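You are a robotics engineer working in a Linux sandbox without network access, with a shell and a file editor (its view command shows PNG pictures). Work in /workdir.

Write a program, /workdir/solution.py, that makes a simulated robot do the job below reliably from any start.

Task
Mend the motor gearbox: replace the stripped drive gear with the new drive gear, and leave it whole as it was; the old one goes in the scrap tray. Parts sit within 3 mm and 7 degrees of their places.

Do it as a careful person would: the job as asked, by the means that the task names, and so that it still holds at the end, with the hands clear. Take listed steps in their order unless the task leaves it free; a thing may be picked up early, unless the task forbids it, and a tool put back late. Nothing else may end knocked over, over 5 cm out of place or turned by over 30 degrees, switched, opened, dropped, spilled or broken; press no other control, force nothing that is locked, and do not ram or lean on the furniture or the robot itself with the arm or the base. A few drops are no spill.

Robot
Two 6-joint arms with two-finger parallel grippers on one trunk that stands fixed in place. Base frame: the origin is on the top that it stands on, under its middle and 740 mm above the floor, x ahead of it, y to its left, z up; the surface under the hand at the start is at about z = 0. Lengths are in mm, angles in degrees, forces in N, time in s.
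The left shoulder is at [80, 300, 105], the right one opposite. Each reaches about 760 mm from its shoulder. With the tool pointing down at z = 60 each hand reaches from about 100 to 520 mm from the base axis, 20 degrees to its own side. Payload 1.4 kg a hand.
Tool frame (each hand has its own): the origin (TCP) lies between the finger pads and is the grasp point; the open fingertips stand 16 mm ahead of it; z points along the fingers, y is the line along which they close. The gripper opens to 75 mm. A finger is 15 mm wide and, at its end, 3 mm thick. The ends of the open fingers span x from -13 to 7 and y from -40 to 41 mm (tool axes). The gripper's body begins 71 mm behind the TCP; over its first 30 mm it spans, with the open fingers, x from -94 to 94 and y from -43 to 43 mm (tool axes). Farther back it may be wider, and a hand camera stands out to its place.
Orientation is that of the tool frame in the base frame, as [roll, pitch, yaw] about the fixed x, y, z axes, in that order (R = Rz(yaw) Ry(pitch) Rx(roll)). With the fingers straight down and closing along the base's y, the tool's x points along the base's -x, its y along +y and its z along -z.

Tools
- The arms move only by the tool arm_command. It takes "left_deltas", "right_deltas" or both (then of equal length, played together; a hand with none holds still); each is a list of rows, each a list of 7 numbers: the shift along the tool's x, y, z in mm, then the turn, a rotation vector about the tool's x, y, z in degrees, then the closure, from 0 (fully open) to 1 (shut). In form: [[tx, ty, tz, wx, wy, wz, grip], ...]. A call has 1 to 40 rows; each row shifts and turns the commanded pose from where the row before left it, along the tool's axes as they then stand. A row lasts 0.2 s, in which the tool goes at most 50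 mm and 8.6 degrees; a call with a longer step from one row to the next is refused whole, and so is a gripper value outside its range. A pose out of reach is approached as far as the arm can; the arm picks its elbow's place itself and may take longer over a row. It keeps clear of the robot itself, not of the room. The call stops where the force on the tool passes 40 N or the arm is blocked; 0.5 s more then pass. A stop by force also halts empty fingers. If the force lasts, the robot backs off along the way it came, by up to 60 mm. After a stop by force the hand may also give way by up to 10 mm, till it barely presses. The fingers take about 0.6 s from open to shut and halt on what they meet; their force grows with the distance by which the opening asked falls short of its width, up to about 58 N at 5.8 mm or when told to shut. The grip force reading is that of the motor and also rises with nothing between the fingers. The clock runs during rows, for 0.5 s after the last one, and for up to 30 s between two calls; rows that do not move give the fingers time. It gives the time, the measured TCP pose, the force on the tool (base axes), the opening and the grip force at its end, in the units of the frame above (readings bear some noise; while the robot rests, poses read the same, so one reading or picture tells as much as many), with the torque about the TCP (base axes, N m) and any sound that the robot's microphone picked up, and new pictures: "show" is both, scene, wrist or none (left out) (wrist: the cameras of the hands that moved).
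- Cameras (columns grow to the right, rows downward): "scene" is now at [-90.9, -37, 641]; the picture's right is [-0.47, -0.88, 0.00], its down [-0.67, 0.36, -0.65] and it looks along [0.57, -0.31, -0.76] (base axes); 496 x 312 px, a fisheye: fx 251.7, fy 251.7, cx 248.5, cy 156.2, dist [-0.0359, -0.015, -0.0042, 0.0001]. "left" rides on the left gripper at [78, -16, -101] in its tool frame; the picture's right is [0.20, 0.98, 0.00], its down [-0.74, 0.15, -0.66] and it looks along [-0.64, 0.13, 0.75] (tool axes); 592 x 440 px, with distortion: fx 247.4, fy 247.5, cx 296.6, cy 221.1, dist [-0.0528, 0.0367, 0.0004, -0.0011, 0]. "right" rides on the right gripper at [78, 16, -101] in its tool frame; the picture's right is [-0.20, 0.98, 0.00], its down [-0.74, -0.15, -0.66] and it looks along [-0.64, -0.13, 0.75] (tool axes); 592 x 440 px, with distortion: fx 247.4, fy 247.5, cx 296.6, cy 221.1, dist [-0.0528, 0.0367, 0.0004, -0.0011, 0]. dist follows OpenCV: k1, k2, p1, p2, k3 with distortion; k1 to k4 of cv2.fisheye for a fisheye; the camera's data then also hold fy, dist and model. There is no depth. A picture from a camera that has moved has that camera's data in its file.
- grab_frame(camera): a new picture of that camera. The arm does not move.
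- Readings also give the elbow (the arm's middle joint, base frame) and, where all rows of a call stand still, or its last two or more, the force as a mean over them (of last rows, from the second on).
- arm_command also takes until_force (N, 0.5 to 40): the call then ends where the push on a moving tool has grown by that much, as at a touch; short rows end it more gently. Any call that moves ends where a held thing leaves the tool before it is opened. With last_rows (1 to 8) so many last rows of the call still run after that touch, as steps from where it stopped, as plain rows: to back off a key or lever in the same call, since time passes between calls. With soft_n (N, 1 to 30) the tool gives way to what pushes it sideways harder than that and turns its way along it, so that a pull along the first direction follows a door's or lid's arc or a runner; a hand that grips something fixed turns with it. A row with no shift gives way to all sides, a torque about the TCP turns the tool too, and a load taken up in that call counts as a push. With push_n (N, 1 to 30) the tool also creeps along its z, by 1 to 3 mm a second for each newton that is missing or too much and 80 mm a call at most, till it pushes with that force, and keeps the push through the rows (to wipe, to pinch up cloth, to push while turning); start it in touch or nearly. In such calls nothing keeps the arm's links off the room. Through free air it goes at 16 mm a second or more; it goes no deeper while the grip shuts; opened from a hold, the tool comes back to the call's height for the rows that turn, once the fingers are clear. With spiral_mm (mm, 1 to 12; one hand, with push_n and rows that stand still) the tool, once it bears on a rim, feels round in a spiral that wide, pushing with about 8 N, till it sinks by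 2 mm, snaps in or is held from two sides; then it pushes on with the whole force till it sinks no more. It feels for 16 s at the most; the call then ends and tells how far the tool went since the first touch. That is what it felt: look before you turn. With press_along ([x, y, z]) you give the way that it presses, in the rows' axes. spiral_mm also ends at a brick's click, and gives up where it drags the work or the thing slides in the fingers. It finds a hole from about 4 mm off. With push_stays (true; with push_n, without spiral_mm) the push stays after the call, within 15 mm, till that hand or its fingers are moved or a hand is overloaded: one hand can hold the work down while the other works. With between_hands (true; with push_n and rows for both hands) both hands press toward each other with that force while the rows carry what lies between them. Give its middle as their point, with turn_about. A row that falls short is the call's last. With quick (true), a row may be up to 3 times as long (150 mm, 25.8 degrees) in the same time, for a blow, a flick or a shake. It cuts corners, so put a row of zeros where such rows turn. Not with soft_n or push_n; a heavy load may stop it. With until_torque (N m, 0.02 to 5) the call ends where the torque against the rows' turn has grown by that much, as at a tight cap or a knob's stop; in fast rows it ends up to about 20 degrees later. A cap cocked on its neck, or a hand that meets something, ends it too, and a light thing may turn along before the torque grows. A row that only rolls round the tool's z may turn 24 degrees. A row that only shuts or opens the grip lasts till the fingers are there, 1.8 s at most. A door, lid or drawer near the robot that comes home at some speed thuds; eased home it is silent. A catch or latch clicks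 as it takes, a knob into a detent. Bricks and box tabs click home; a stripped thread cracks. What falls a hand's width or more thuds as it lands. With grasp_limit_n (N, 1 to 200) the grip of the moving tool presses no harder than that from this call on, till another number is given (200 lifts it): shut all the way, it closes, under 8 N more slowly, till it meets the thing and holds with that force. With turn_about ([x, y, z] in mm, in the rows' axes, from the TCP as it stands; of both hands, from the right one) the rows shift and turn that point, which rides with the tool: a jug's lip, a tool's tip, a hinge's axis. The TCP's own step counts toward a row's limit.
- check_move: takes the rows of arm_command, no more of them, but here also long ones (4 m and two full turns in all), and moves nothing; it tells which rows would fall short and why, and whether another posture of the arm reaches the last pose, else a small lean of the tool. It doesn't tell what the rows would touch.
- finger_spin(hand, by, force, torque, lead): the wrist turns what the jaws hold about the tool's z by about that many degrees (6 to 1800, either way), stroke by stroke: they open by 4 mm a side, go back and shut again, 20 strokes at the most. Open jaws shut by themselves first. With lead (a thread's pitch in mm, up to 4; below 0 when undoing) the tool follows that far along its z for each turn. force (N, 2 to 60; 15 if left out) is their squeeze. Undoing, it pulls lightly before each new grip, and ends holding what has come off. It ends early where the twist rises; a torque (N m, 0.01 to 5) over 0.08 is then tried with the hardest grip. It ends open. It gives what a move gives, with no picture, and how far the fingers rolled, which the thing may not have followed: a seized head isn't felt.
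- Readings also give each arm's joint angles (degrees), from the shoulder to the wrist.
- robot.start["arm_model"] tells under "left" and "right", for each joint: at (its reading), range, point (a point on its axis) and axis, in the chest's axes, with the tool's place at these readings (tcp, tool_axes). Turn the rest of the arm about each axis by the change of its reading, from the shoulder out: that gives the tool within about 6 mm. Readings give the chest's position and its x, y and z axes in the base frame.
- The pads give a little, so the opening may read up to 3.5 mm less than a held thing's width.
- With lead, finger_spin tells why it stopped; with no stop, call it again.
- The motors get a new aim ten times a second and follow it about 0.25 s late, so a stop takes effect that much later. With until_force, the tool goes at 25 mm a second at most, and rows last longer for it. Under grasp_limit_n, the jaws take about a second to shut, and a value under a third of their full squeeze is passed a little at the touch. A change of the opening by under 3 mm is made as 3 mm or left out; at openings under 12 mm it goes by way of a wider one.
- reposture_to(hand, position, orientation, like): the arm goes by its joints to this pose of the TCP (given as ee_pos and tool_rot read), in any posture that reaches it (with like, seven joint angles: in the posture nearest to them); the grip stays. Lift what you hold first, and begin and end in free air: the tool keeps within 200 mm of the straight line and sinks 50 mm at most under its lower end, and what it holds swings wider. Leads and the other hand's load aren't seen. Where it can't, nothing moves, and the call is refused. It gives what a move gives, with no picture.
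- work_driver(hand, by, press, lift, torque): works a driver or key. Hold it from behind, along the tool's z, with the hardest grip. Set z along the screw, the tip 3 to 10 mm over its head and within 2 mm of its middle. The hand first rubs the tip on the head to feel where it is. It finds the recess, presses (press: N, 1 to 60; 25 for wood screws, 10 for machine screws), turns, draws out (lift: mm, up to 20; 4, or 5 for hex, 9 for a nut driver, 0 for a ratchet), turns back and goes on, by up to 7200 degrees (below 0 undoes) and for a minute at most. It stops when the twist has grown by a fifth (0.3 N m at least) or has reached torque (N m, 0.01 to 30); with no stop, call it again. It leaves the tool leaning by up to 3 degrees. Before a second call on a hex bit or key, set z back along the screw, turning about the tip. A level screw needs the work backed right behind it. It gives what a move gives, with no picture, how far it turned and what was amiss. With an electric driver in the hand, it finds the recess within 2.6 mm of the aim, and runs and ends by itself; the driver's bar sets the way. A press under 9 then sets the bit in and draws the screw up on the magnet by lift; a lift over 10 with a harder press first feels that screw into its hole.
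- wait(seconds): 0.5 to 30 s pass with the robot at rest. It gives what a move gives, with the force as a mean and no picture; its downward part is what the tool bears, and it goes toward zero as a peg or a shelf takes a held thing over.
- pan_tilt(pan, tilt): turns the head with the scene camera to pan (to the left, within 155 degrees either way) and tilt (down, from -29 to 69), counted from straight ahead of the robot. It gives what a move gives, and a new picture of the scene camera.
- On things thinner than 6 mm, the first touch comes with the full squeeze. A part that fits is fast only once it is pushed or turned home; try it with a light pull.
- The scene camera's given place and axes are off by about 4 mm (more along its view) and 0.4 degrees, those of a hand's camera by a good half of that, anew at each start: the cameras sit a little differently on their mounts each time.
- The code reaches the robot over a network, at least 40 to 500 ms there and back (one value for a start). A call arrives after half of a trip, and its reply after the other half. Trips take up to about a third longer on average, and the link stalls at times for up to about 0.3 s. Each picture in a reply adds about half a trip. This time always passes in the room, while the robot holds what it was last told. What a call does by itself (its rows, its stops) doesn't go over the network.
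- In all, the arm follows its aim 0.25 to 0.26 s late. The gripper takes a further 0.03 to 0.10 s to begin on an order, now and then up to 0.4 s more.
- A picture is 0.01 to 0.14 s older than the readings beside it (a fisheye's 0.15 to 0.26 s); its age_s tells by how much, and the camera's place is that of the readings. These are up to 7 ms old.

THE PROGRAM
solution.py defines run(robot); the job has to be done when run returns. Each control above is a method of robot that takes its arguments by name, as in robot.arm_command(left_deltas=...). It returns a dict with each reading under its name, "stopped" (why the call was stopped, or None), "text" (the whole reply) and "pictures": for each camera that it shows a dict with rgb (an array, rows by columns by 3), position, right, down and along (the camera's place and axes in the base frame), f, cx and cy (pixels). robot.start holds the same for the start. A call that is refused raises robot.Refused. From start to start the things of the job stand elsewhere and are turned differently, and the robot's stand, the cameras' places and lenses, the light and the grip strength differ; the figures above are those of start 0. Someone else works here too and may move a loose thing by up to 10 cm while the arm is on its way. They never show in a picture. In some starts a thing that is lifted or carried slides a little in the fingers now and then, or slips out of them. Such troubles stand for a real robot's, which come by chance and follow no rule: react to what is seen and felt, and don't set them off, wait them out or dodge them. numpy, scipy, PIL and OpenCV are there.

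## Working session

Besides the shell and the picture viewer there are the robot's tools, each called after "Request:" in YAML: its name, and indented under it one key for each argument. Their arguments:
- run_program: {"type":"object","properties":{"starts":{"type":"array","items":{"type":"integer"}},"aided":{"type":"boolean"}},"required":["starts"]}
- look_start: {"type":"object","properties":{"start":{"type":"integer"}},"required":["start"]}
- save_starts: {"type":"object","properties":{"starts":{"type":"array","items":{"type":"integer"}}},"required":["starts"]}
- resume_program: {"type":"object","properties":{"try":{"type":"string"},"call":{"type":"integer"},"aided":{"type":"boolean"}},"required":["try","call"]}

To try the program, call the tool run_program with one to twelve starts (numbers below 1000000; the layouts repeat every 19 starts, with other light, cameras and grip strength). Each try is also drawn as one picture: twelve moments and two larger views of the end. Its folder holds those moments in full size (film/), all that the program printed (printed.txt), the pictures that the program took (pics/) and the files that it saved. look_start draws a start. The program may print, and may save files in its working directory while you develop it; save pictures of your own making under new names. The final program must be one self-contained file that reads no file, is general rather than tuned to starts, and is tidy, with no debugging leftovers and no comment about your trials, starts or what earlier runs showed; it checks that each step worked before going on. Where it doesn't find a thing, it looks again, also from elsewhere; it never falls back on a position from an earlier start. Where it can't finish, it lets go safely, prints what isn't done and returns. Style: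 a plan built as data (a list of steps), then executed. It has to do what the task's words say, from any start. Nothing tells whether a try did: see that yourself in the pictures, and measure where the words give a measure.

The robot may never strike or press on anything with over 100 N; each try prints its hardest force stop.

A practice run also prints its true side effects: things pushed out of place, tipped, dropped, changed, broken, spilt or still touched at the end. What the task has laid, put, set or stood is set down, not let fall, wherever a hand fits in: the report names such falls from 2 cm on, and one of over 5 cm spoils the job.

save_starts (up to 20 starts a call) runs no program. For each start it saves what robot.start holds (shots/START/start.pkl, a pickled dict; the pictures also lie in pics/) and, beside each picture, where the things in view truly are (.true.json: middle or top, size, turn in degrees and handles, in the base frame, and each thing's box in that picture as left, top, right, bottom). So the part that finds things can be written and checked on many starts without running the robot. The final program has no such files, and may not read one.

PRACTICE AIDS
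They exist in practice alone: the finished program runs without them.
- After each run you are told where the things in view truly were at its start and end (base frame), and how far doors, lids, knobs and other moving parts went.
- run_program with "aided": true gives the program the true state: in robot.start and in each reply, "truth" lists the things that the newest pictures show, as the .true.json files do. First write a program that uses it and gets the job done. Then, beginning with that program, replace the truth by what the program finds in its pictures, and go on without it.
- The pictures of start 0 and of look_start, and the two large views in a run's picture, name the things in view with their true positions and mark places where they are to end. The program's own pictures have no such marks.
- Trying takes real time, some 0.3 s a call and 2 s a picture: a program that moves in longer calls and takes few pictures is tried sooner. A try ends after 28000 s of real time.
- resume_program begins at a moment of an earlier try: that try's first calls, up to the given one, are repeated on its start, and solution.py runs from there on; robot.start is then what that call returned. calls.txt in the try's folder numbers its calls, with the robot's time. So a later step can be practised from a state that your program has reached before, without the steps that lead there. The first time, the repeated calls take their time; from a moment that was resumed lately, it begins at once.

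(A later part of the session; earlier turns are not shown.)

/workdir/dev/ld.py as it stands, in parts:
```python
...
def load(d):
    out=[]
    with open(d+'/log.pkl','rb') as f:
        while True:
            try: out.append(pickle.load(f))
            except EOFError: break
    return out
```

```bash
cd /workdir; cat src/f_arm.py src/g_bench.py
```

```text
# ----------------------------------------------------------------------------- arms

class Mishap(Exception):
    """Something did not go as planned."""


FINGER = np.array([(-50.9, 2.2, -35), (-17.8, 0, 2.2), (-5.3, 0, 16), (5.1, 0, 16),  # its outline, y from the pad
                   (5.7, 2.6, 16.2), (5.9, 7.4, -11.4), (6.1, 20.5, -43)])
FINGER_HULLS = (np.array([(-17.8, 0, 2.2), (-5.3, 0, 16), (5.7, 0, 16), (5.7, 2.6, 16.2), (-5.3, 2.6, 16),
                          (5.9, 7.4, -11.4), (5.9, 0, -11.4), (-30, 0, -11.4), (-30, 3, -11.4)]),
                np.array([(5.9, 7.4, -11.4), (5.9, 0, -11.4), (-30, 0, -11.4), (-30, 3, -11.4),
                          (6.3, 26, -56), (6.3, 0, -56), (-66, 0, -56), (-66, 6, -56)]))
PALM = np.array([(x, y, z) for x in (-70, 14) for y in (-70, 70) for z in (-140, -50)], float)
FINGER_BALLS = np.array([(4, 1.5, 14.5, 4.5), (-4, 1.5, 14.5, 4.5), (2, 3, 2, 7), (-14, 2, 2, 6),
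                         (1, 5, -14, 10), (-13, 4, -14, 9), (-28, 3, -14, 8), (-4, 10, -35, 16), (-25, 8, -35, 14),
                         (-45, 4, -35, 12), (-6, 13, -56, 20), (-30, 11, -56, 18), (-56, 7, -56, 17)])
BODY_BALLS = np.array([*((x, y, -64, 18) for x in (-60, -40, -20, 0) for y in (-32, 0, 32)),
                       *((x, y, -86, 25) for x in (-79, -53, -27, 0) for y in (-28, 0, 28)),
                       (-44, 0, -125, 55), (-44, 0, -175, 55), (25, 0, -103, 24), (50, 0, -102, 28)])
FULL_WIDTH = 75.0
JOINTS = [0, 1, 3, 4, 5, 6]
OFFSET_DOUBT = (0.6, 0.7, 0.7, 2.5, 2.2, 2.2)  # degrees between the motors' readings and the links
SLACK_DOUBT = np.array((0.18, 0.12, 0.15, 0.2, 0.2, 0.2))  # and the part of that which comes and goes
SLACK_TRAVEL = np.array((0.6, 15, 15, 15, 1, 1))  # degrees of a joint's motion in which its slack changes
FRICTION = (0.16, 0.41, 0.5, 0.38, 0.25, 0.25)  # degrees by which a joint trails its command
STIFFNESS = np.array((80, 80, 80, 10, 10, 10))  # N m a radian


class Arm:
    """One arm: where its tool truly is, and how to get it to a true pose in spite of its soft joints."""

    def __init__(self, robot, side, belief):
        self.robot, self.side, self.belief = robot, side, belief
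        model, chest = robot.start["arm_model"][side], np.array(robot.start["chest position"])
        self.rest, self.limits = np.array(model["at"])[JOINTS], np.array(model["range"])[JOINTS]
        self.points, self.axes = np.array(model["point"])[JOINTS] + chest, unit(np.array(model["axis"])[JOINTS])
        self.tip = frame(model["tcp"] + chest, Rotation.from_matrix(np.array(model["tool_axes"]).T).as_matrix())
        sign = 1 if side == "left" else -1
        self.mount = frame((78, -16 * sign, -99.5), turn((0, 0, 90 - 11.72 * sign)) @ turn((-41.05, 0, 0)))
        self.offsets, self.shift = belief.add(OFFSET_DOUBT), belief.add((3, 3, 3))
        self.tilt, self.reach, self.slack = belief.add((0.6, 0.6)), belief.add((1, 1, 1)), belief.add(SLACK_DOUBT)
        self.servo = Belief()
        self.friction, self.droop, self.load = (self.servo.add(doubt) for doubt in ([0.1] * 6, [0.15] * 6, [0.0]))
        self.servo.mean[self.friction] = FRICTION
        self.joints, self.closure, self.held = None, 0.0, None
        self.note(robot.start)
        self.aim = self.reading
        self.lever = self.chain(self.joints)[1][:3]

    def chain(self, joints):
        """The tool's pose at these joint angles, and its motion for a degree of each."""
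        pose, points, axes = np.eye(4), np.empty((6, 3)), np.empty((6, 3))
        for i, (point, axis) in enumerate(zip(self.points, self.axes)):
            points[i], axes[i] = pose[:3, :3] @ point + pose[:3, 3], pose[:3, :3] @ axis
            rotation = turn(axis * (joints[i] - self.rest[i]))
            pose = pose @ frame(point - rotation @ point, rotation)
        pose = pose @ self.tip
        return pose, np.vstack([np.radians(np.cross(axes, pose[:3, 3] - points)).T, axes.T])

    def solve(self, pose, joints):
        """The joint angles of a pose, from near `joints`; None where there are none."""
        scale = np.array((1, 1, 1, 3, 3, 3))
        for _ in range(25):
            reached, motion = self.chain(joints)
            miss, motion = scale * gap_between(reached, pose), scale[:, None] * motion
            if np.linalg.norm(miss) < 0.01:
                return joints
            step = np.linalg.solve(motion.T @ motion + 0.003 * np.eye(6), motion.T @ miss)
            joints = joints + step * min(1, 25 / np.abs(step).max())
        return None

    def errors(self, state):
        """What takes the readings to the truth: joint offsets, a frame before the arm and one after it."""
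        tilt = nudge(np.r_[0, 0, 0, state[self.tilt], 0])
        foot = frame(self.tip[:3, 3] + state[self.shift] - self.lever @ state[self.offsets])
        return state[self.offsets] + state[self.slack], foot @ tilt @ frame(-self.tip[:3, 3]), frame(state[self.reach])

    def pose(self, state=None, joints=None):
        offsets, before, after = self.errors(self.belief.mean if state is None else state)
        return before @ self.chain((self.joints if joints is None else joints) + offsets)[0] @ after

    def blocks(self):
        return np.r_[self.offsets, self.shift, self.tilt, self.reach, self.slack]

    def joints_for(self, pose, near=None, margin=3.0):
        """The readings at which the tool truly has this pose; None if it is out of reach."""
        if near is None:
            course = self.polar(pose[:3, 3])[0]
            roll = wrap(heading(pose[:3, 1]) - 90 - course)
            near = np.array((course * self.axes[0, 2], 15, 100, 45, 90, roll * self.axes[5, 2]))
        offsets, before, after = self.errors(self.belief.mean)
        joints = self.solve(inverse(before) @ pose @ inverse(after), near + offsets)
        if joints is None or (np.abs(joints - offsets - self.limits.mean(axis=1))
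                              > np.ptp(self.limits, axis=1) / 2 - margin).any():
            return None
        return joints - offsets

    def polar(self, point):
        """A point's heading from the arm's foot, and its distance."""
        away = point[:2] - self.points[0, :2]
        return heading(away), float(np.linalg.norm(away))

    def note(self, reply):
        side, before = self.side, self.joints
        self.reading = frame(reply[f"{side}_ee_pos"],
                             Rotation.from_euler("xyz", reply[f"{side}_tool_rot"], degrees=True).as_matrix())
        rough = np.array(reply[f"{side}_joint angles"])[JOINTS]
        fine = self.solve(self.reading, rough)
        self.joints = rough if fine is None else fine
        self.width, self.force = reply[f"{side}_grip_width"], np.array(reply[f"{side}_contact_force"])
        self.picture = reply["pictures"].get(side)
        if before is not None:
            self.belief.fade(self.slack, 0.97 * np.exp(-np.abs(self.joints - before) / SLACK_TRAVEL), SLACK_DOUBT)

    def send(self, aims, look):
        """Plays commanded poses, one to a row."""
        for first in range(0, len(aims), 40):
            rows = []
            for aim in aims[first:first + 40]:
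                step = inverse(self.aim) @ aim
                rows.append([*step[:3, 3].tolist(), *turn_of(step[:3, :3]).tolist(), self.closure])
                self.aim = aim
            show = "wrist" if look and first + 40 >= len(aims) else "none"
            reply = self.robot.arm_command(**{f"{self.side}_deltas": rows}, show=show)
            self.note(reply)
            if reply["stopped"] or "out of reach" in reply["text"]:
                self.aim = self.reading
                raise Mishap(f"the {self.side} hand was stopped: {reply['stopped'] or 'out of reach'}")

    def bear(self, weight):
        """From now on the hand bears about this weight."""
        self.servo.fade(self.load, 0.0, 0.2 * weight)
        self.servo.mean[self.load] = weight

    def lead(self, joints, lean):
        """How far each joint's command must lead it, for a unit of each of the servo's figures."""
        give = self.chain(joints)[1][2] * np.degrees(np.degrees(1e-3)) / STIFFNESS
        return np.c_[np.diag(lean), np.eye(6), give]

    def command(self, joints, lean, press=0.0):
        lead = self.lead(joints, lean)
        return joints + lead @ self.servo.mean - lead[:, -1] * press

    def through(self, poses):
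        """The joint angles from here through these true poses."""
        path = [self.joints]
        for pose in poses:
            path.append(self.joints_for(pose, path[-1], margin=-2.0))
            if path[-1] is None:
                raise Mishap(f"the {self.side} hand cannot reach {pose[:3, 3].round()}")

    def play(self, rows, press=None, look=True):
        """Goes through joint angles, one to a row, pressing down by `press` newtons in each."""
        aims, lean, start = [], np.zeros(6), self.joints
        for before, joints, push in zip([start, *rows], rows, np.broadcast_to(0 if press is None else press, len(rows))):
            lean = np.clip(lean + (joints - before) / 0.1, -1, 1)
            aims.append(self.chain(self.command(joints, lean, push))[0])
        self.send(aims, look)
        if press is None:
            self.servo.blur(self.droop, 0.06 + 0.015 * np.minimum(np.abs(rows[-1] - start), 10))
            self.servo.observe(self.lead(rows[-1], lean), self.command(rows[-1], lean) - self.joints,
                               np.where(np.abs(lean) > 0.9, 0.13, 0.5))

    def follow(self, path, pace=35.0, press=None, look=True):
        """Follows a path of joint angles, easing in and out; it ends pressing down by `press` newtons."""
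        poses = [self.chain(joints)[0] for joints in path]
        ends = np.cumsum([0, *(span(a, b) for a, b in zip(poses, poses[1:]))])
        marks = [0.0]
        while marks[-1] < ends[-1]:
            done, left = marks[-1], ends[-1] - marks[-1]
            marks.append(done + min(pace, 5 + 0.8 * done, 1.2 + 0.45 * left))
        if press:
            press, marks = np.r_[np.zeros(len(marks) - 1), press / 2, press], marks + 2 * marks[-1:]
        self.play(np.array([np.interp(marks[1:], ends, column) for column in path.T]).T, press, look)

    def go(self, goal, **options):
        """Takes the tool straight to a true pose."""
        start = self.pose()
        shares = np.linspace(0, 1, 2 + int(span(start, goal) / 8))[1:]
        self.follow(self.through([toward(start, goal, share) for share in shares]), **options)

    def balls(self, width):
        """Balls that hold the hand with some room to spare: their middles in the tool's frame, and their radii."""
        fingers = [(FINGER_BALLS + (0, width / 2, 0, 0)) * (1, side, 1, 1) for side in (1, -1)]
        return np.vstack([*fingers, BODY_BALLS, (*carry(self.mount, (0, 0, -10)), 36)])

    def grip(self, width, look=True):
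        """Lets the joints go slack where they are, then opens or shuts the fingers."""
        rest = self.chain(self.command(self.joints, np.zeros(6)))[0]
        self.closure = float(np.clip(1 - width / FULL_WIDTH, 0, 1))
        self.send([rest] * 4, look)

    def snap(self):
        """A picture from where the hand now rests."""
        if self.picture is None:
            self.picture = self.robot.grab_frame(camera=self.side)["pictures"][self.side]
        return self.picture

    def view(self):
        back = inverse(self.mount)
        hulls = [(hull + (0, self.width / 2, 0)) * (1, side, 1) for hull in FINGER_HULLS for side in (1, -1)]
        return View(self.snap(), [ConvexHull(carry(back, hull)).equations - (0, 0, 0, 1.2) for hull in [*hulls, PALM]])

    def eye(self, state=None):
        return self.pose(state) @ self.mount

    def find_mount(self, rng):
        """Finds how the camera sits on the hand from the outline of the open fingers."""
        view, points, runs, lines = View(self.snap()), [], [], []
        for side in (1, -1):
            corners = (FINGER + (0, self.width / 2, 0)) * (1, side, 1)
            for start, end in zip(corners, corners[1:]):
                count = 2 + int(np.linalg.norm(end - start) / 3)
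                points += [start + (end - start) * (i + 0.5) / count for i in range(count)]
                runs += [(start - end) * side / count] * count
                lines += [len(lines)] * count
        steps, lines = np.tile((0.5, 0, 0), (len(lines), 1)), np.array(lines)

        def see(poses):
            return Edges(view, carry(poses[0], points), runs @ poses[0][:3, :3].T, steps, 0 * lines, lines)

        def place(values):
            return [inverse(self.mount @ nudge(values))]

        mean, cov = np.zeros(6), np.diag((2.5, 2.5, 2.5, 0.25, 0.25, 0.25)) ** 2
        fit = max((refine(view, see, place, mean, cov, search(view, see, place, mean, cov, rng)) for _ in range(2)),
                  key=lambda fit: fit.found[0])
        if fit.found[0] > 0.65:
            self.mount = self.mount @ nudge(fit.values)
        return fit.found[0] > 0.65




class Head:
    """The scene camera."""
    held = None

    def __init__(self, robot, belief):
        self.robot, self.belief, self.picture = robot, belief, robot.start["pictures"]["scene"]
        self.block = belief.add((4, 4, 6, 0.4, 0.4, 0.4))

    def aim_at(self, point):
        away = np.asarray(point) - self.picture["position"]
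        tilt = np.degrees(np.arctan2(-away[2], np.hypot(*away[:2])))
        self.picture = self.robot.pan_tilt(pan=heading(away), tilt=float(min(tilt, 68)))["pictures"]["scene"]
        self.picture = self.robot.grab_frame(camera="scene")["pictures"]["scene"]

    def blocks(self):
        return self.block

    def eye(self, state=None):
        axes = Rotation.from_matrix(np.array([self.picture[key] for key in ("right", "down", "along")]).T)
        state = self.belief.mean if state is None else state
        return frame(self.picture["position"], axes.as_matrix()) @ nudge(state[self.block])

    def view(self):
        return View(self.picture)


# ----------------------------------------------------------------------------- the bench as it is seen

SLIDE_DOUBT = (4, 0.5, 4, 5, 5, 1)  # of a part that has slid in the fingers
ENOUGH = 40  # pixels of edge from which a thing can be judged
SURE = 0.45  # the share of them that must be borne out


class Lost(Mishap):
    """A thing is not where it was believed to be."""

    def __init__(self, thing):
        super().__init__(f"the {thing.name} is not where it was")
        self.thing = thing


class Bench:
    """The arms, the head and the things, kept up to date by every picture."""

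    def __init__(self, robot):
        self.belief, self.rng = Belief(), np.random.default_rng(0)
        self.arms = [Arm(robot, side, self.belief) for side in ("left", "right")]
        self.head = Head(robot, self.belief)
        self.things = {name: Thing(name, self.belief) for name in SHAPES}
        self.seen = {}
        case, board, spares = (self.things[name] for name in ("case", "board", "spares"))
        self.things["rest"].put(board, frame((7.7, 62.3, 0)), flat(2))
        for name in PARTS:
            self.mount(self.things[name], spares if name == "new gear" else case)

    def mount(self, part, parent):
        """Takes a part to be in its socket."""
        doubt = {"armature": (0.3, 0.3, 0.1, 0.5, 0.5, 0.02), "cover": flat(0.4, 0.7), "coil": flat(1.2)}
        part.put(parent, frame(SOCKETS[part.name, parent.name].place), doubt.get(part.name, flat(0.4)))

    def known(self):
        return [thing for thing in self.things.values() if thing.known()]

    def fit(self, camera, view, things):
        """Fits the camera's and the things' places to a picture, within their doubts."""
        chosen = np.unique(np.concatenate([camera.blocks(), *(thing.blocks() for thing in things)]))
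        shapes = [thing.shape for thing in things]

        def place(values):
            state = self.belief.mean.copy()
            state[chosen] = values
            back = inverse(camera.eye(state))
            return [back @ thing.pose(state) for thing in things]

        def see(poses):
            return sight(view, shapes, poses)

        mean, cov = self.belief.part(chosen)
        return chosen, refine(view, see, place, mean, cov, search(view, see, place, mean, cov, self.rng))

    def in_view(self, camera, view):
        back = inverse(camera.eye())
        outlines = {thing: carry(back @ thing.pose(), thing.outline) for thing in self.known()}
        return [thing for thing, points in outlines.items()
                if (view.inside(view.project(points), -30) & (points[:, 2] > 20)).any()]

    def look(self, camera):
        """Corrects the belief by a picture, allowing for things that were nudged or have slid."""
        view, held = camera.view(), camera.held
        if held:
            held.put(camera, held.seat, held.doubt)
        things, self.seen = self.in_view(camera, view), {}
        if not things:
            return
        chosen, fit = self.fit(camera, view, things)
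        for i in np.argsort(-fit.shown):
            thing, cov = things[i], self.belief.cov.copy()
            loose = not thing.socket() and thing.name != "rest"
            if fit.shown[i] > ENOUGH and (thing is held or loose and fit.found[i] < 0.6):
                self.belief.blur(thing.block, SLIDE_DOUBT if thing is held else flat(6, 4))
                other = self.fit(camera, view, things)[1]
                if other.found[i] > max(fit.found[i] + 0.1, SURE) and other.score() > fit.score():
                    fit = other
                else:
                    self.belief.cov = cov
        self.seen = {thing: found for thing, shown, found in zip(things, fit.shown, fit.found) if shown > ENOUGH}
        present = [thing for thing in things if self.seen.get(thing, 1) > 0.3]
        if present and len(present) < len(things):
            chosen, fit = self.fit(camera, view, present)
        if present and fit.found @ fit.shown > SURE * fit.shown.sum():
            slid = held and self.belief.cov[held.block[0], held.block[0]] > held.doubt[0] ** 2 + 1
            self.belief.learn(chosen, fit.values, fit.cov)
            if slid:
                held.put(camera, inverse(camera.pose()) @ held.pose(), held.doubt)
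        return fit

    def expect(self, *things):
        """Makes sure that the last picture does not speak against these things."""
        for thing in things:
            if self.seen.get(thing, 1) < SURE:
                raise Lost(thing)

    def floors(self, points):
        """For each point, the thing on whose floor it lies (None for the table), and that floor's height."""
        under, heights = np.full(len(points), None), np.zeros(len(points))
        for name, (height, *half) in FLOORS.items():
            thing = self.things[name]
            if thing.known():
                on = (np.abs(carry(inverse(thing.pose()), points)[:, :2]) < half).all(axis=1)
                under[on], heights[on] = thing, height
        return under, heights

    def guesses(self, camera, view, thing, centre, reach):
        """The places within `reach` (along x and y) of `centre` where the picture is most like the thing."""
        back, guesses = inverse(camera.eye()), []
        cell = 0.2 * np.linalg.norm(carry(back, centre))
        gap = np.clip(0.5 * np.abs(thing.outline[:, :2]).max() / cell * 0.1 * view.focal[0], 2.5, 5)
        steps = np.linspace(-cell / 2, cell / 2, int(0.2 * view.focal[0] / gap * 1.5))
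        shifts = np.stack(np.meshgrid(steps, steps, [0]), axis=-1).reshape(-1, 3)
        counts = np.ceil(np.asarray(reach) * 2 / cell)
        axes = [(np.arange(count) - (count - 1) / 2) * cell for count in counts]
        twists = np.c_[back[:3, :3].T, np.zeros((3, 3))]
        for middle in centre * (1, 1, 0) + np.stack(np.meshgrid(*axes, [0]), axis=-1).reshape(-1, 3):
            thing.seat = None
            under, heights = self.floors(middle + shifts)
            if thing.name not in PARTS:
                under[:], heights[:] = None, 0
            for floor, height in set(zip(under, heights)):
                for stance in stances(thing):
                    pose = shifted(stance, middle + UP * height)
                    thing.parent, thing.seat = floor, inverse(pose_of(floor)) @ pose
                    group = [other for other in self.known() if other.rides_on(thing)]
                    bodies = group + [floor] * (floor is not None)
                    edges = sight(view, [body.shape for body in bodies], [back @ body.pose() for body in bodies], len(group))
                    weight = edges.length * np.clip(np.linalg.norm(edges.step, axis=1), 0, 0.5)
                    if weight.sum() > 6:
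                        chosen = self.rng.choice(len(weight), 120, p=weight / weight.sum())
                        moves = edges.motion(np.tile(twists, (len(bodies), 1, 1)))[chosen] @ shifts[under == floor].T
                        scores = edges.likeness(view, moves.transpose(2, 0, 1), gap, chosen).mean(axis=1)
                        guesses.append((scores.max() * weight.sum() ** 0.25, floor,
                                        shifted(pose, shifts[under == floor][scores.argmax()])))
        return sorted(guesses, key=lambda guess: -guess[0])[:6]

    def locate(self, camera, thing, centre, reach):
        """Searches a picture for a thing whose place is not known. Tells whether it was found."""
        view, trials = camera.view(), []
        thing.put(None, None, flat(8, 6))
        for _, floor, pose in self.guesses(camera, view, thing, np.asarray(centre, float), reach):
            thing.put(floor, inverse(pose_of(floor)) @ pose, flat(8, 6))
            things = self.in_view(camera, view)
            mine = np.array([other.rides_on(thing) for other in things])
            if mine.any():
                fit = self.fit(camera, view, things)[1]
                trials.append((fit.shown[mine] @ (fit.found[mine] - SURE), floor, thing.seat))
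        score, floor, seat = max(trials, key=lambda trial: trial[0], default=(0, None, None))
        thing.put(floor, seat if score > 5 else None, flat(8, 6))
        if thing.known():
            self.look(camera)
        return thing.known()


def stances(thing):
    """The ways in which a thing may stand, a few degrees apart."""
    period = {"tray": 90, "cover": 360}.get(thing.name, 1 if thing.name in PARTS else 360)
    return [upright(0, 0, yaw) for yaw in range(0, period, 10)]
```

```bash
cd /workdir; cat dev/mk.sh dev/dbg.py dev/vz.py dev/e5.py dev/unpack.py; cat dev/t.py
```

```text
#!/bin/bash
cd /workdir; cat src/[a-f]_*.py dev/dbg.py dev/$1.py > solution.py; python -m py_compile solution.py
# ---- development only
import pickle, time, re
np.set_printoptions(suppress=True, linewidth=200, precision=2)
LOGF = None
def say(*a):
    with open('notes.txt', 'a') as f: print(*a, file=f)
def keep(tag, item):
    with open('log.pkl', 'ab') as f: pickle.dump((tag, item), f)
class Spy:
    def __init__(s, robot): s._r = robot; s.start = robot.start; s.Refused = robot.Refused; s.n = 0; s.last = robot.start; s.truth = {}; s._t(robot.start)
    def _t(s, r):
        for t in r.get('truth', []): s.truth[t['name']] = t
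    def __getattr__(s, k):
        f = getattr(s._r, k)
        def call(**kw):
            r = f(**kw); s.n += 1; s.last = r; s._t(r)
            rows = kw.get('left_deltas') or kw.get('right_deltas') or []
            side = 'right' if 'right_deltas' in kw else 'left'
            say(f'  #{s.n} {k} {len(rows)}', {a: b for a, b in kw.items() if 'deltas' not in a and b != 'none'}, 't', r.get('time_s'), side, r.get(side + '_ee_pos'), 'F', r.get(side + '_contact_force'), 'w', r.get(side + '_grip_width'), r.get(side + '_grasp_force'), r.get('stopped') or '',
                [l for l in r['text'].split('\n') if not re.match(r'(left|right)_|time_s|chest|head pan', l)][:6] if r.get('stopped') or 'reach' in r['text'] or 'sound' in r['text'] or 'spiral_mm' in kw else '')
            return r
        return call
def overlay(pic, edges, sc=2, flip=True):
    im = cv2.resize(np.ascontiguousarray(pic['rgb'][:, :, ::-1]), None, fx=sc, fy=sc, interpolation=cv2.INTER_CUBIC)
    miss = getattr(edges, 'miss', np.zeros(len(edges.pixels))); worth = getattr(edges, 'worth', np.ones(len(edges.pixels)))
    for p, m, w in zip(edges.pixels, miss, worth):
        c = (0, 255, 0) if abs(m) < 1 and w > 0.25 else (255, 0, 255)
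        q = np.round((p + 0.5) * sc - 0.5).astype(int); k = 2 if sc >= 2 else 1
        if 0 <= q[0] < im.shape[1] and 0 <= q[1] < im.shape[0]: im[q[1]:q[1] + k, q[0]:q[0] + k] = c
    return np.ascontiguousarray(im[::-1, ::-1]) if flip and pic['model'] != 'fisheye' else im
import sys,os,glob
src=''.join(open(f).read() for f in sorted(glob.glob('/workdir/src/[a-z]_*.py')))+open('/workdir/dev/dbg.py').read()
exec(compile(src,'src','exec'))
from ld import load
def campose(p):
    return frame(p['position'],Rotation.from_matrix(np.array([p['right'],p['down'],p['along']]).T).as_matrix())
def toolpose(r,side): return frame(r[side+'_ee_pos'],Rotation.from_euler('xyz',r[side+'_tool_rot'],degrees=True).as_matrix())
def tile(ims,cols,out):
    h=max(i.shape[0] for i in ims); w=max(i.shape[1] for i in ims)
    ims=[np.pad(i,((0,h-i.shape[0]),(0,w-i.shape[1]),(0,0))) for i in ims]
    while len(ims)%cols: ims.append(np.zeros_like(ims[0]))
    cv2.imwrite(out,np.vstack([np.hstack(ims[i:i+cols]) for i in range(0,len(ims),cols)]))
class Fake:
    def __init__(s,n): s.start=pickle.load(open(f'/workdir/shots/{n}/start.pkl','rb'))
class Bench:
    def __init__(s, robot):
        s.robot = robot; s.belief = Belief(); s.rng = np.random.default_rng(0)
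        s.left, s.right = Arm(robot, 'left', s.belief), Arm(robot, 'right', s.belief)
        s.things = {n: Thing(n, s.belief) for n in SHAPES}
    def look(s, arm, tag=''):
        t0 = time.process_time()
        view = arm.view(); back = inverse(arm.eye())
        things = [t for t in s.things.values() if t.seat is not None and view.inside(view.project(carry(back @ t.pose(), [so.middle for so in t.shape])), -150).any() and (back @ t.pose())[2, 3] > 0]
        if arm.held: s.belief.blur(arm.held.block, (.3, .1, .3, .3, .3, .1))
        chosen = np.unique(np.concatenate([arm.blocks()] + [t.blocks() for t in things])); shapes = [t.shape for t in things]
        def place(values):
            x = s.belief.mean.copy(); x[chosen] = values; back = inverse(arm.eye(x))
            return [back @ t.pose(x) for t in things]
        see = lambda poses: sight(view, shapes, poses)
        mean, cov = s.belief.part(chosen); before = arm.pose()
        fit = refine(view, see, place, mean, cov, search(view, see, place, mean, cov, s.rng))
        q = fit.found @ fit.shown / max(fit.shown.sum(), 1)
        if q > 0.4: s.belief.learn(chosen, fit.values, fit.cov)
        say('LOOK', s.robot.n, tag, 'q %.2f' % q, ' '.join('%s %d %.2f' % (t.name, a, b) for t, a, b in zip(things, fit.shown, fit.found) if a > 5), 'moved', gap_between(before, arm.pose()), 'held', s.belief.mean[arm.held.block] if arm.held else '')
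        cv2.imwrite('v%03d.jpg' % s.robot.n, overlay(arm.picture, fit.edges))
        keep('look', dict(n=s.robot.n, tag=tag, side=arm.side, pic=arm.picture, mount=arm.mount, width=arm.width, eye=arm.eye(), joints=arm.joints, truth=dict(s.robot.truth),
                          things={t.name: (t.pose(), getattr(t.parent, 'name', getattr(t.parent, 'side', None))) for t in s.things.values() if t.seat is not None}))
        return fit
def above(p, h): return shifted(p, UP * h)
def run(robot):
    robot = Spy(robot); B = Bench(robot); L = B.left; T = B.things; tr = robot.truth
    say('mount', L.find_mount(B.rng), B.right.find_mount(B.rng))
    up = lambda n: upright(*tr[n]['centre'][:2], tr[n]['yaw'])
    T['case'].put(None, up('drill gear case'), flat(1, 1)); T['board'].put(None, up('strip-down board'), flat(1, 1))
    T['spares'].put(None, up('spares board'), flat(1, 1)); T['new gear'].put(T['spares'], frame((0, -4.6, 17)), flat(.7))
    T['rest'].put(T['board'], frame((7.8, 62, 0)), flat(2, 0.3))
    for n, p in PARTS.items():
        if n != 'new gear': T[n].put(T['case'], frame((p.x, 0, p.z)), (.3, .3, .1, .4, .4, .02) if n == 'armature' else flat(.5, .5 * (n == 'cover')))
    def at(p, pitch, back=0, course=None):
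        c = L.polar(p)[0] if course is None else course
        return frame(p - back * bearing(c), tool_axes(c, pitch))
    def goto(*g, tag='', **k):
        ok = L.go(*g, look=True, **k); e = gap_between(g[-1], L.pose()); B.look(L, tag); say('   servo err', e, 'servo', L.servo.mean); return ok
    def settle(g, tol=0.8, n=3):
        for i in range(n):
            e = gap_between(g(), L.pose())
            if np.linalg.norm(e[:3]) < tol: break
            goto(g(), tag='settle')
        say('   settled', gap_between(g(), L.pose()))
    def grasp_of(name, pitch, course=None):
        t = T[name].pose(); R = tool_axes(L.polar(t[:3, 3])[0] if course is None else course, pitch)
        p = t[:3, 3] - R @ (1, 0, 14); p[2] = t[2, 3] + PARTS[name].toe - (R @ (5.7, 0, 16))[2]
        return inverse(t) @ frame(p, R)
    def via(p, z): c, r = L.polar(p[:3, 3]); return frame(np.r_[L.points[0, :2], z] + bearing(c) * np.clip(r, 230, 330), tool_axes(c, 58))
    def travel(g, z=215, tag='over'):
        a, b = via(L.pose(), z), via(g, z)
        goto(a, via(toward(a, b, .5), z), b, g, tag=tag)
    def pick(name, grasp, lift, rise, z=215):
        t = T[name]; g = lambda: t.pose() @ grasp
        L.closure = max(0, 1 - (PARTS[name].width + 18) / 75)
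        travel(above(g(), rise), z, tag='over ' + name); goto(g(), tag='at ' + name); settle(g, 1.0)
        before = t.pose(); L.grip(0, True); say('grip', L.width)
        t.put(L, inverse(L.pose()) @ before, (1, 1, .5, 1, 1, 1)); L.held = t; B.look(L, 'held')
        L.bear(PARTS[name].weight); g = above(L.pose(), lift); goto(above(L.pose(), lift / 2), pace=8, tag='lifting'); goto(g, pace=8, tag='lifted')
        if gap_between(g, L.pose())[2] < -3: goto(g, tag='lifted more')
    def place(name, parent, seat, hover, rise, z=215):
        t = T[name]; g = lambda h=0: above(T[parent].pose() @ seat, h) @ inverse(t.pose()) @ L.pose()
        travel(g(hover + 25), z); goto(g(hover), tag='hover'); settle(lambda: g(hover))
        if hover > 20: goto(g(hover - 15), pace=5, tag='in')
        goto(g(), pace=5, press=PARTS[name].weight + 1.5, tag='down'); say('seat err', gap_between(T[parent].pose() @ seat, t.pose()))
        w = inverse(T[parent].pose()) @ t.pose(); L.bear(0); L.grip(PARTS[name].width + 18, True); L.held = None
        t.put(T[parent], upright(*w[:2, 3], heading(w[:3, 0]), w[2, 3] if name == 'armature' else seat[2, 3]), (1, 1, 2, 1, 1, .02) if name == 'armature' else flat(1, 2 if name == 'cover' else 0)); B.look(L, 'released')
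        goto(above(L.pose(), rise), pace=15, tag='left')
    def spot(name, parent, x, y, z):
        w = carry(T[parent].pose(), (x, y, z)); turnby = L.polar(w)[0] - heading(L.pose()[:3, 1]) + 90
        return inverse(T[parent].pose()) @ upright(*w[:2], heading(T[name].pose()[:3, 0]) + turnby, z)
    G = T['case'].pose()[:3, 3]; Bd = T['board'].pose()[:3, 3]
    def survey(z):
        travel(at(G + UP * (z + 50), 60, 70), tag='survey')
        for c, d, h, p in ((25, 75, 0, 55), (-25, 75, 0, 65)): goto(at(G + UP * (z + h), p, d + 20 * (z > 140), L.polar(G)[0] + c), tag='survey')
        goto(at(G + UP * (z + 50), 60, 70), tag='survey')
    goto(at(Bd + UP * 140, 75, -40), tag='board')
    travel(at(G + UP * 170, 60, 100), 225)
    L.go(at(G + UP * 230, 58, 70))
    pick('coil', grasp_of('coil', 56), 95, 75, 235)
    place('coil', 'board', spot('coil', 'board', -95, 50, BOARD_TOP), 10, 60, 240)
    survey(170)
    pick('armature', grasp_of('armature', 60), 66, 70, 225)
    place('armature', 'rest', spot('armature', 'rest', 0, 0, 19), 52, 70, 225)
    survey(125)
    pick('cover', grasp_of('cover', 75, heading(T['case'].pose()[:3, 0])), 50, 48)
    place('cover', 'board', spot('cover', 'board', -75, -18, BOARD_TOP), 10, 60, 225)
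    survey(115)
    for n, x, y in (('bearing', 110, 70), ('ratchet', 105, 20), ('spacer', 100, -25), ('old gear', 45, -25)):
        pick(n, grasp_of(n, 80), 112 - PARTS[n].z, 112 - PARTS[n].z, 190)
        place(n, 'board', spot(n, 'board', x, y, BOARD_TOP), 8, 25, 190)
        if n != 'ratchet': survey(115)
    L.go(via(L.pose(), 215))
from vz import *
d=sys.argv[1]; os.makedirs('/tmp/p',exist_ok=True)
for f in glob.glob('/tmp/p/*'): os.remove(f)
for tag,e in load(d):
    if tag=='look': cv2.imwrite('/tmp/p/%03d%s.png'%(e['n'],'_scene' if e['side']=='scene' else ''),e['pic']['rgb'][:,:,::-1])
from vz import *
import json
N={'case':'drill gear case','board':'strip-down board','spares':'spares board','tray':'scrap tray'}
for n in map(int,sys.argv[1:]):
    B=Bench(Fake(n)); tr={t['name']:t for f in glob.glob(f'/workdir/shots/{n}/pics/*.true.json') for t in (lambda d:d if isinstance(d,list) else d['things'])(json.load(open(f)))}
    out=[]
    for k in ('case','board','spares','tray'):
        t0=time.time(); ok=B.locate(B.head,B.things[k],(320,60,0),(170,450))
        if ok and N[k] in tr:
            p=B.things[k].pose(); t=tr[N[k]]
            out.append('%s %s %.0f f%.2f %.0fs'%(k,(p[:2,3]-t['centre'][:2]).round(),wrap(heading(p[:3,0])-t['yaw'],90 if k=='tray' else 360),B.seen.get(B.things[k],-1),time.time()-t0))
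        else: out.append('%s %s'%(k,ok))
    print(n,Fake(n).start['head pan, tilt'],' | '.join(out),flush=True)
    f=B.look(B.head)
    if f: cv2.imwrite('/tmp/s%d.jpg'%n,overlay(B.head.picture,f.edges))
```

View /workdir/start0/pics/000_scene.png

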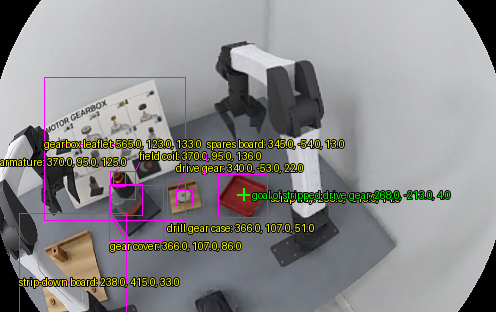

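```bash
cd /workdir; ls runs runs/006_start5 | head -50; ls shots/0 shots/0/pics; cat shots/0/pics/000_scene.true.json | head -c 3500; python - <<'E'
import pickle
s=pickle.load(open('shots/0/start.pkl','rb'))
print(s['arm_model']['left'])
print(s['text'][:1500])
E
```

```text
runs:
002_start2
003_start2
004_start0
004_start14
004_start5
005_start5
006_start5
007_start5

runs/006_start5:
calls.txt
film
film.png
log.pkl
notes.txt
pics
printed.txt
solution.py
v001.jpg
v002.jpg
v004.jpg
v005.jpg
v006.jpg
v007.jpg
v008.jpg
v009.jpg
v010.jpg
v011.jpg
v012.jpg
v013.jpg
v014.jpg
v015.jpg
v016.jpg
v017.jpg
v018.jpg
v019.jpg
v020.jpg
v021.jpg
v022.jpg
v023.jpg
v024.jpg
v025.jpg
v026.jpg
v027.jpg
v028.jpg
v029.jpg
v030.jpg
v031.jpg
v032.jpg
shots/0:
pics
start.pkl

shots/0/pics:
000_left.json
000_left.png
000_left.true.json
000_right.json
000_right.png
000_right.true.json
000_scene.json
000_scene.png
000_scene.true.json
{"time_s": 0.0, "things": [{"name": "drill gear case", "centre": [366.0, 107.0, 51.0], "size": [132.0, 110.0, 102.0], "yaw": -71.0, "tilt": 0, "foot_top_z": [0.0, 103.0], "box": [109, 185, 163, 240]}, {"name": "drive gear", "centre": [340.0, -53.0, 22.0], "size": [43.0, 42.0, 10.0], "yaw": -100.0, "tilt": 0, "foot_top_z": [17.0, 27.0], "box": [176, 190, 192, 205]}, {"name": "armature", "centre": [370.0, 95.0, 125.0], "size": [34.0, 34.0, 138.0], "yaw": -71.0, "tilt": 0, "foot_top_z": [56.0, 194.0], "box": [113, 171, 125, 186]}, {"name": "field coil", "centre": [370.0, 95.0, 136.0], "size": [55.0, 54.0, 52.0], "yaw": -71.0, "tilt": 0, "foot_top_z": [110.0, 162.0], "box": [110, 171, 135, 199]}, {"name": "gear cover", "centre": [366.0, 107.0, 86.0], "size": [79.0, 56.0, 48.0], "yaw": -71.0, "tilt": 0, "foot_top_z": [62.0, 110.0], "box": [110, 184, 142, 215]}, {"name":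 "scrap", "top": [268.0, -213.0, 4.0], "size": [104.0, 104.0], "yaw": -56.0}, {"name": "scrap tray", "centre": [268.0, -213.0, 14.0], "size": [110.0, 110.0, 28.0], "yaw": -56.0, "tilt": 0, "foot_top_z": [0.0, 28.0], "box": [218, 174, 267, 217]}, {"name": "strip-down board", "centre": [238.0, 415.0, 33.0], "size": [270.0, 230.0, 65.0], "yaw": -88.0, "tilt": 0, "foot_top_z": [0.0, 65.0], "box": [19, 213, 126, 348]}, {"name": "gearbox leaflet", "centre": [565.0, 123.0, 133.0], "size": [420.0, 193.0, 265.0], "yaw": -90.0, "tilt": 0, "foot_top_z": [0.0, 265.0], "box": [44, 77, 185, 220]}, {"name": "spares board", "centre": [345.0, -54.0, 13.0], "size": [90.0, 90.0, 25.0], "yaw": -100.0, "tilt": 0, "foot_top_z": [0.0, 25.0], "box": [167, 179, 203, 215]}]}{'at': [0.47, 25.43, 0.0, 74.51, 80.58, 89.6, 0.48], 'range': [[-148.0, 173.0], [-88.0, 118.0], [0.0, 0.0], [2.0, 175.0], [-88.0, 88.0], [2.0, 178.0], [-118.0, 118.0]], 'point': [[60.0, 300.0, -40.9], [80.0, 299.8, 0.0], [80.0, 299.8, 0.0], [193.4, 298.9, 238.5], [445.0, 296.8, 255.3], [483.8, 296.5, 180.9], [444.0, 296.6, 146.0]], 'axis': [[0.0, 0.0, -1.0], [0.0082, 1.0, 0.0], [0.0, 0.0, 0.0], [0.0082, 1.0, 0.0], [0.0082, 1.0, 0.0], [0.9999, -0.0082, -0.0091], [0.0092, 0.0068, 0.9999]], 'slides': [False, False, False, False, False, False, False], 'tcp': [398.8, 295.7, 15.4], 'tool_axes': [[-1.0, -0.0002, 0.0092], [-0.0002, 1.0, -0.0068], [-0.0092, -0.0068, -0.9999]]}
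time_s: 0.0
left_ee_pos: [398.7, 295.7, 120.3]
left_tool_rot: [-179.6, -0.5, -180.0]
left_contact_force: [-0.5, 0.8, 0.1]
left_ft_torque: [0.01, -0.01, -0.02]
left_grip_width: 75.0
left_grasp_force: 0.1
left_joint angles: [0.5, 25.4, 0.0, 74.5, 80.6, 89.6, 0.5]
left_elbow: [193.1, 298.8, 343.0]
right_ee_pos: [397.0, -296.2, 120.6]
right_tool_rot: [179.7, -1.7, -180.0]
right_contact_force: [1.1, -0.4, 0.4]
right_ft_torque: [-0.04, 0.01, 0.01]
right_grip_width: 75.0
right_grasp_force: 0.1
right_joint angles: [0.4, 26.2, 0.0, 73.6, 81.9, 89.7, 0.4]
right_elbow: [196.1, -299.1, 342.1]
chest position: [-0.0, -0.2, 105.0]
chest axes: [[1.0, 0.0, 0.0], [0.0, 1.0, 0.0], [0.0, 0.0, 1.0]]
head pan, tilt: [-28.2, 49.4]
```

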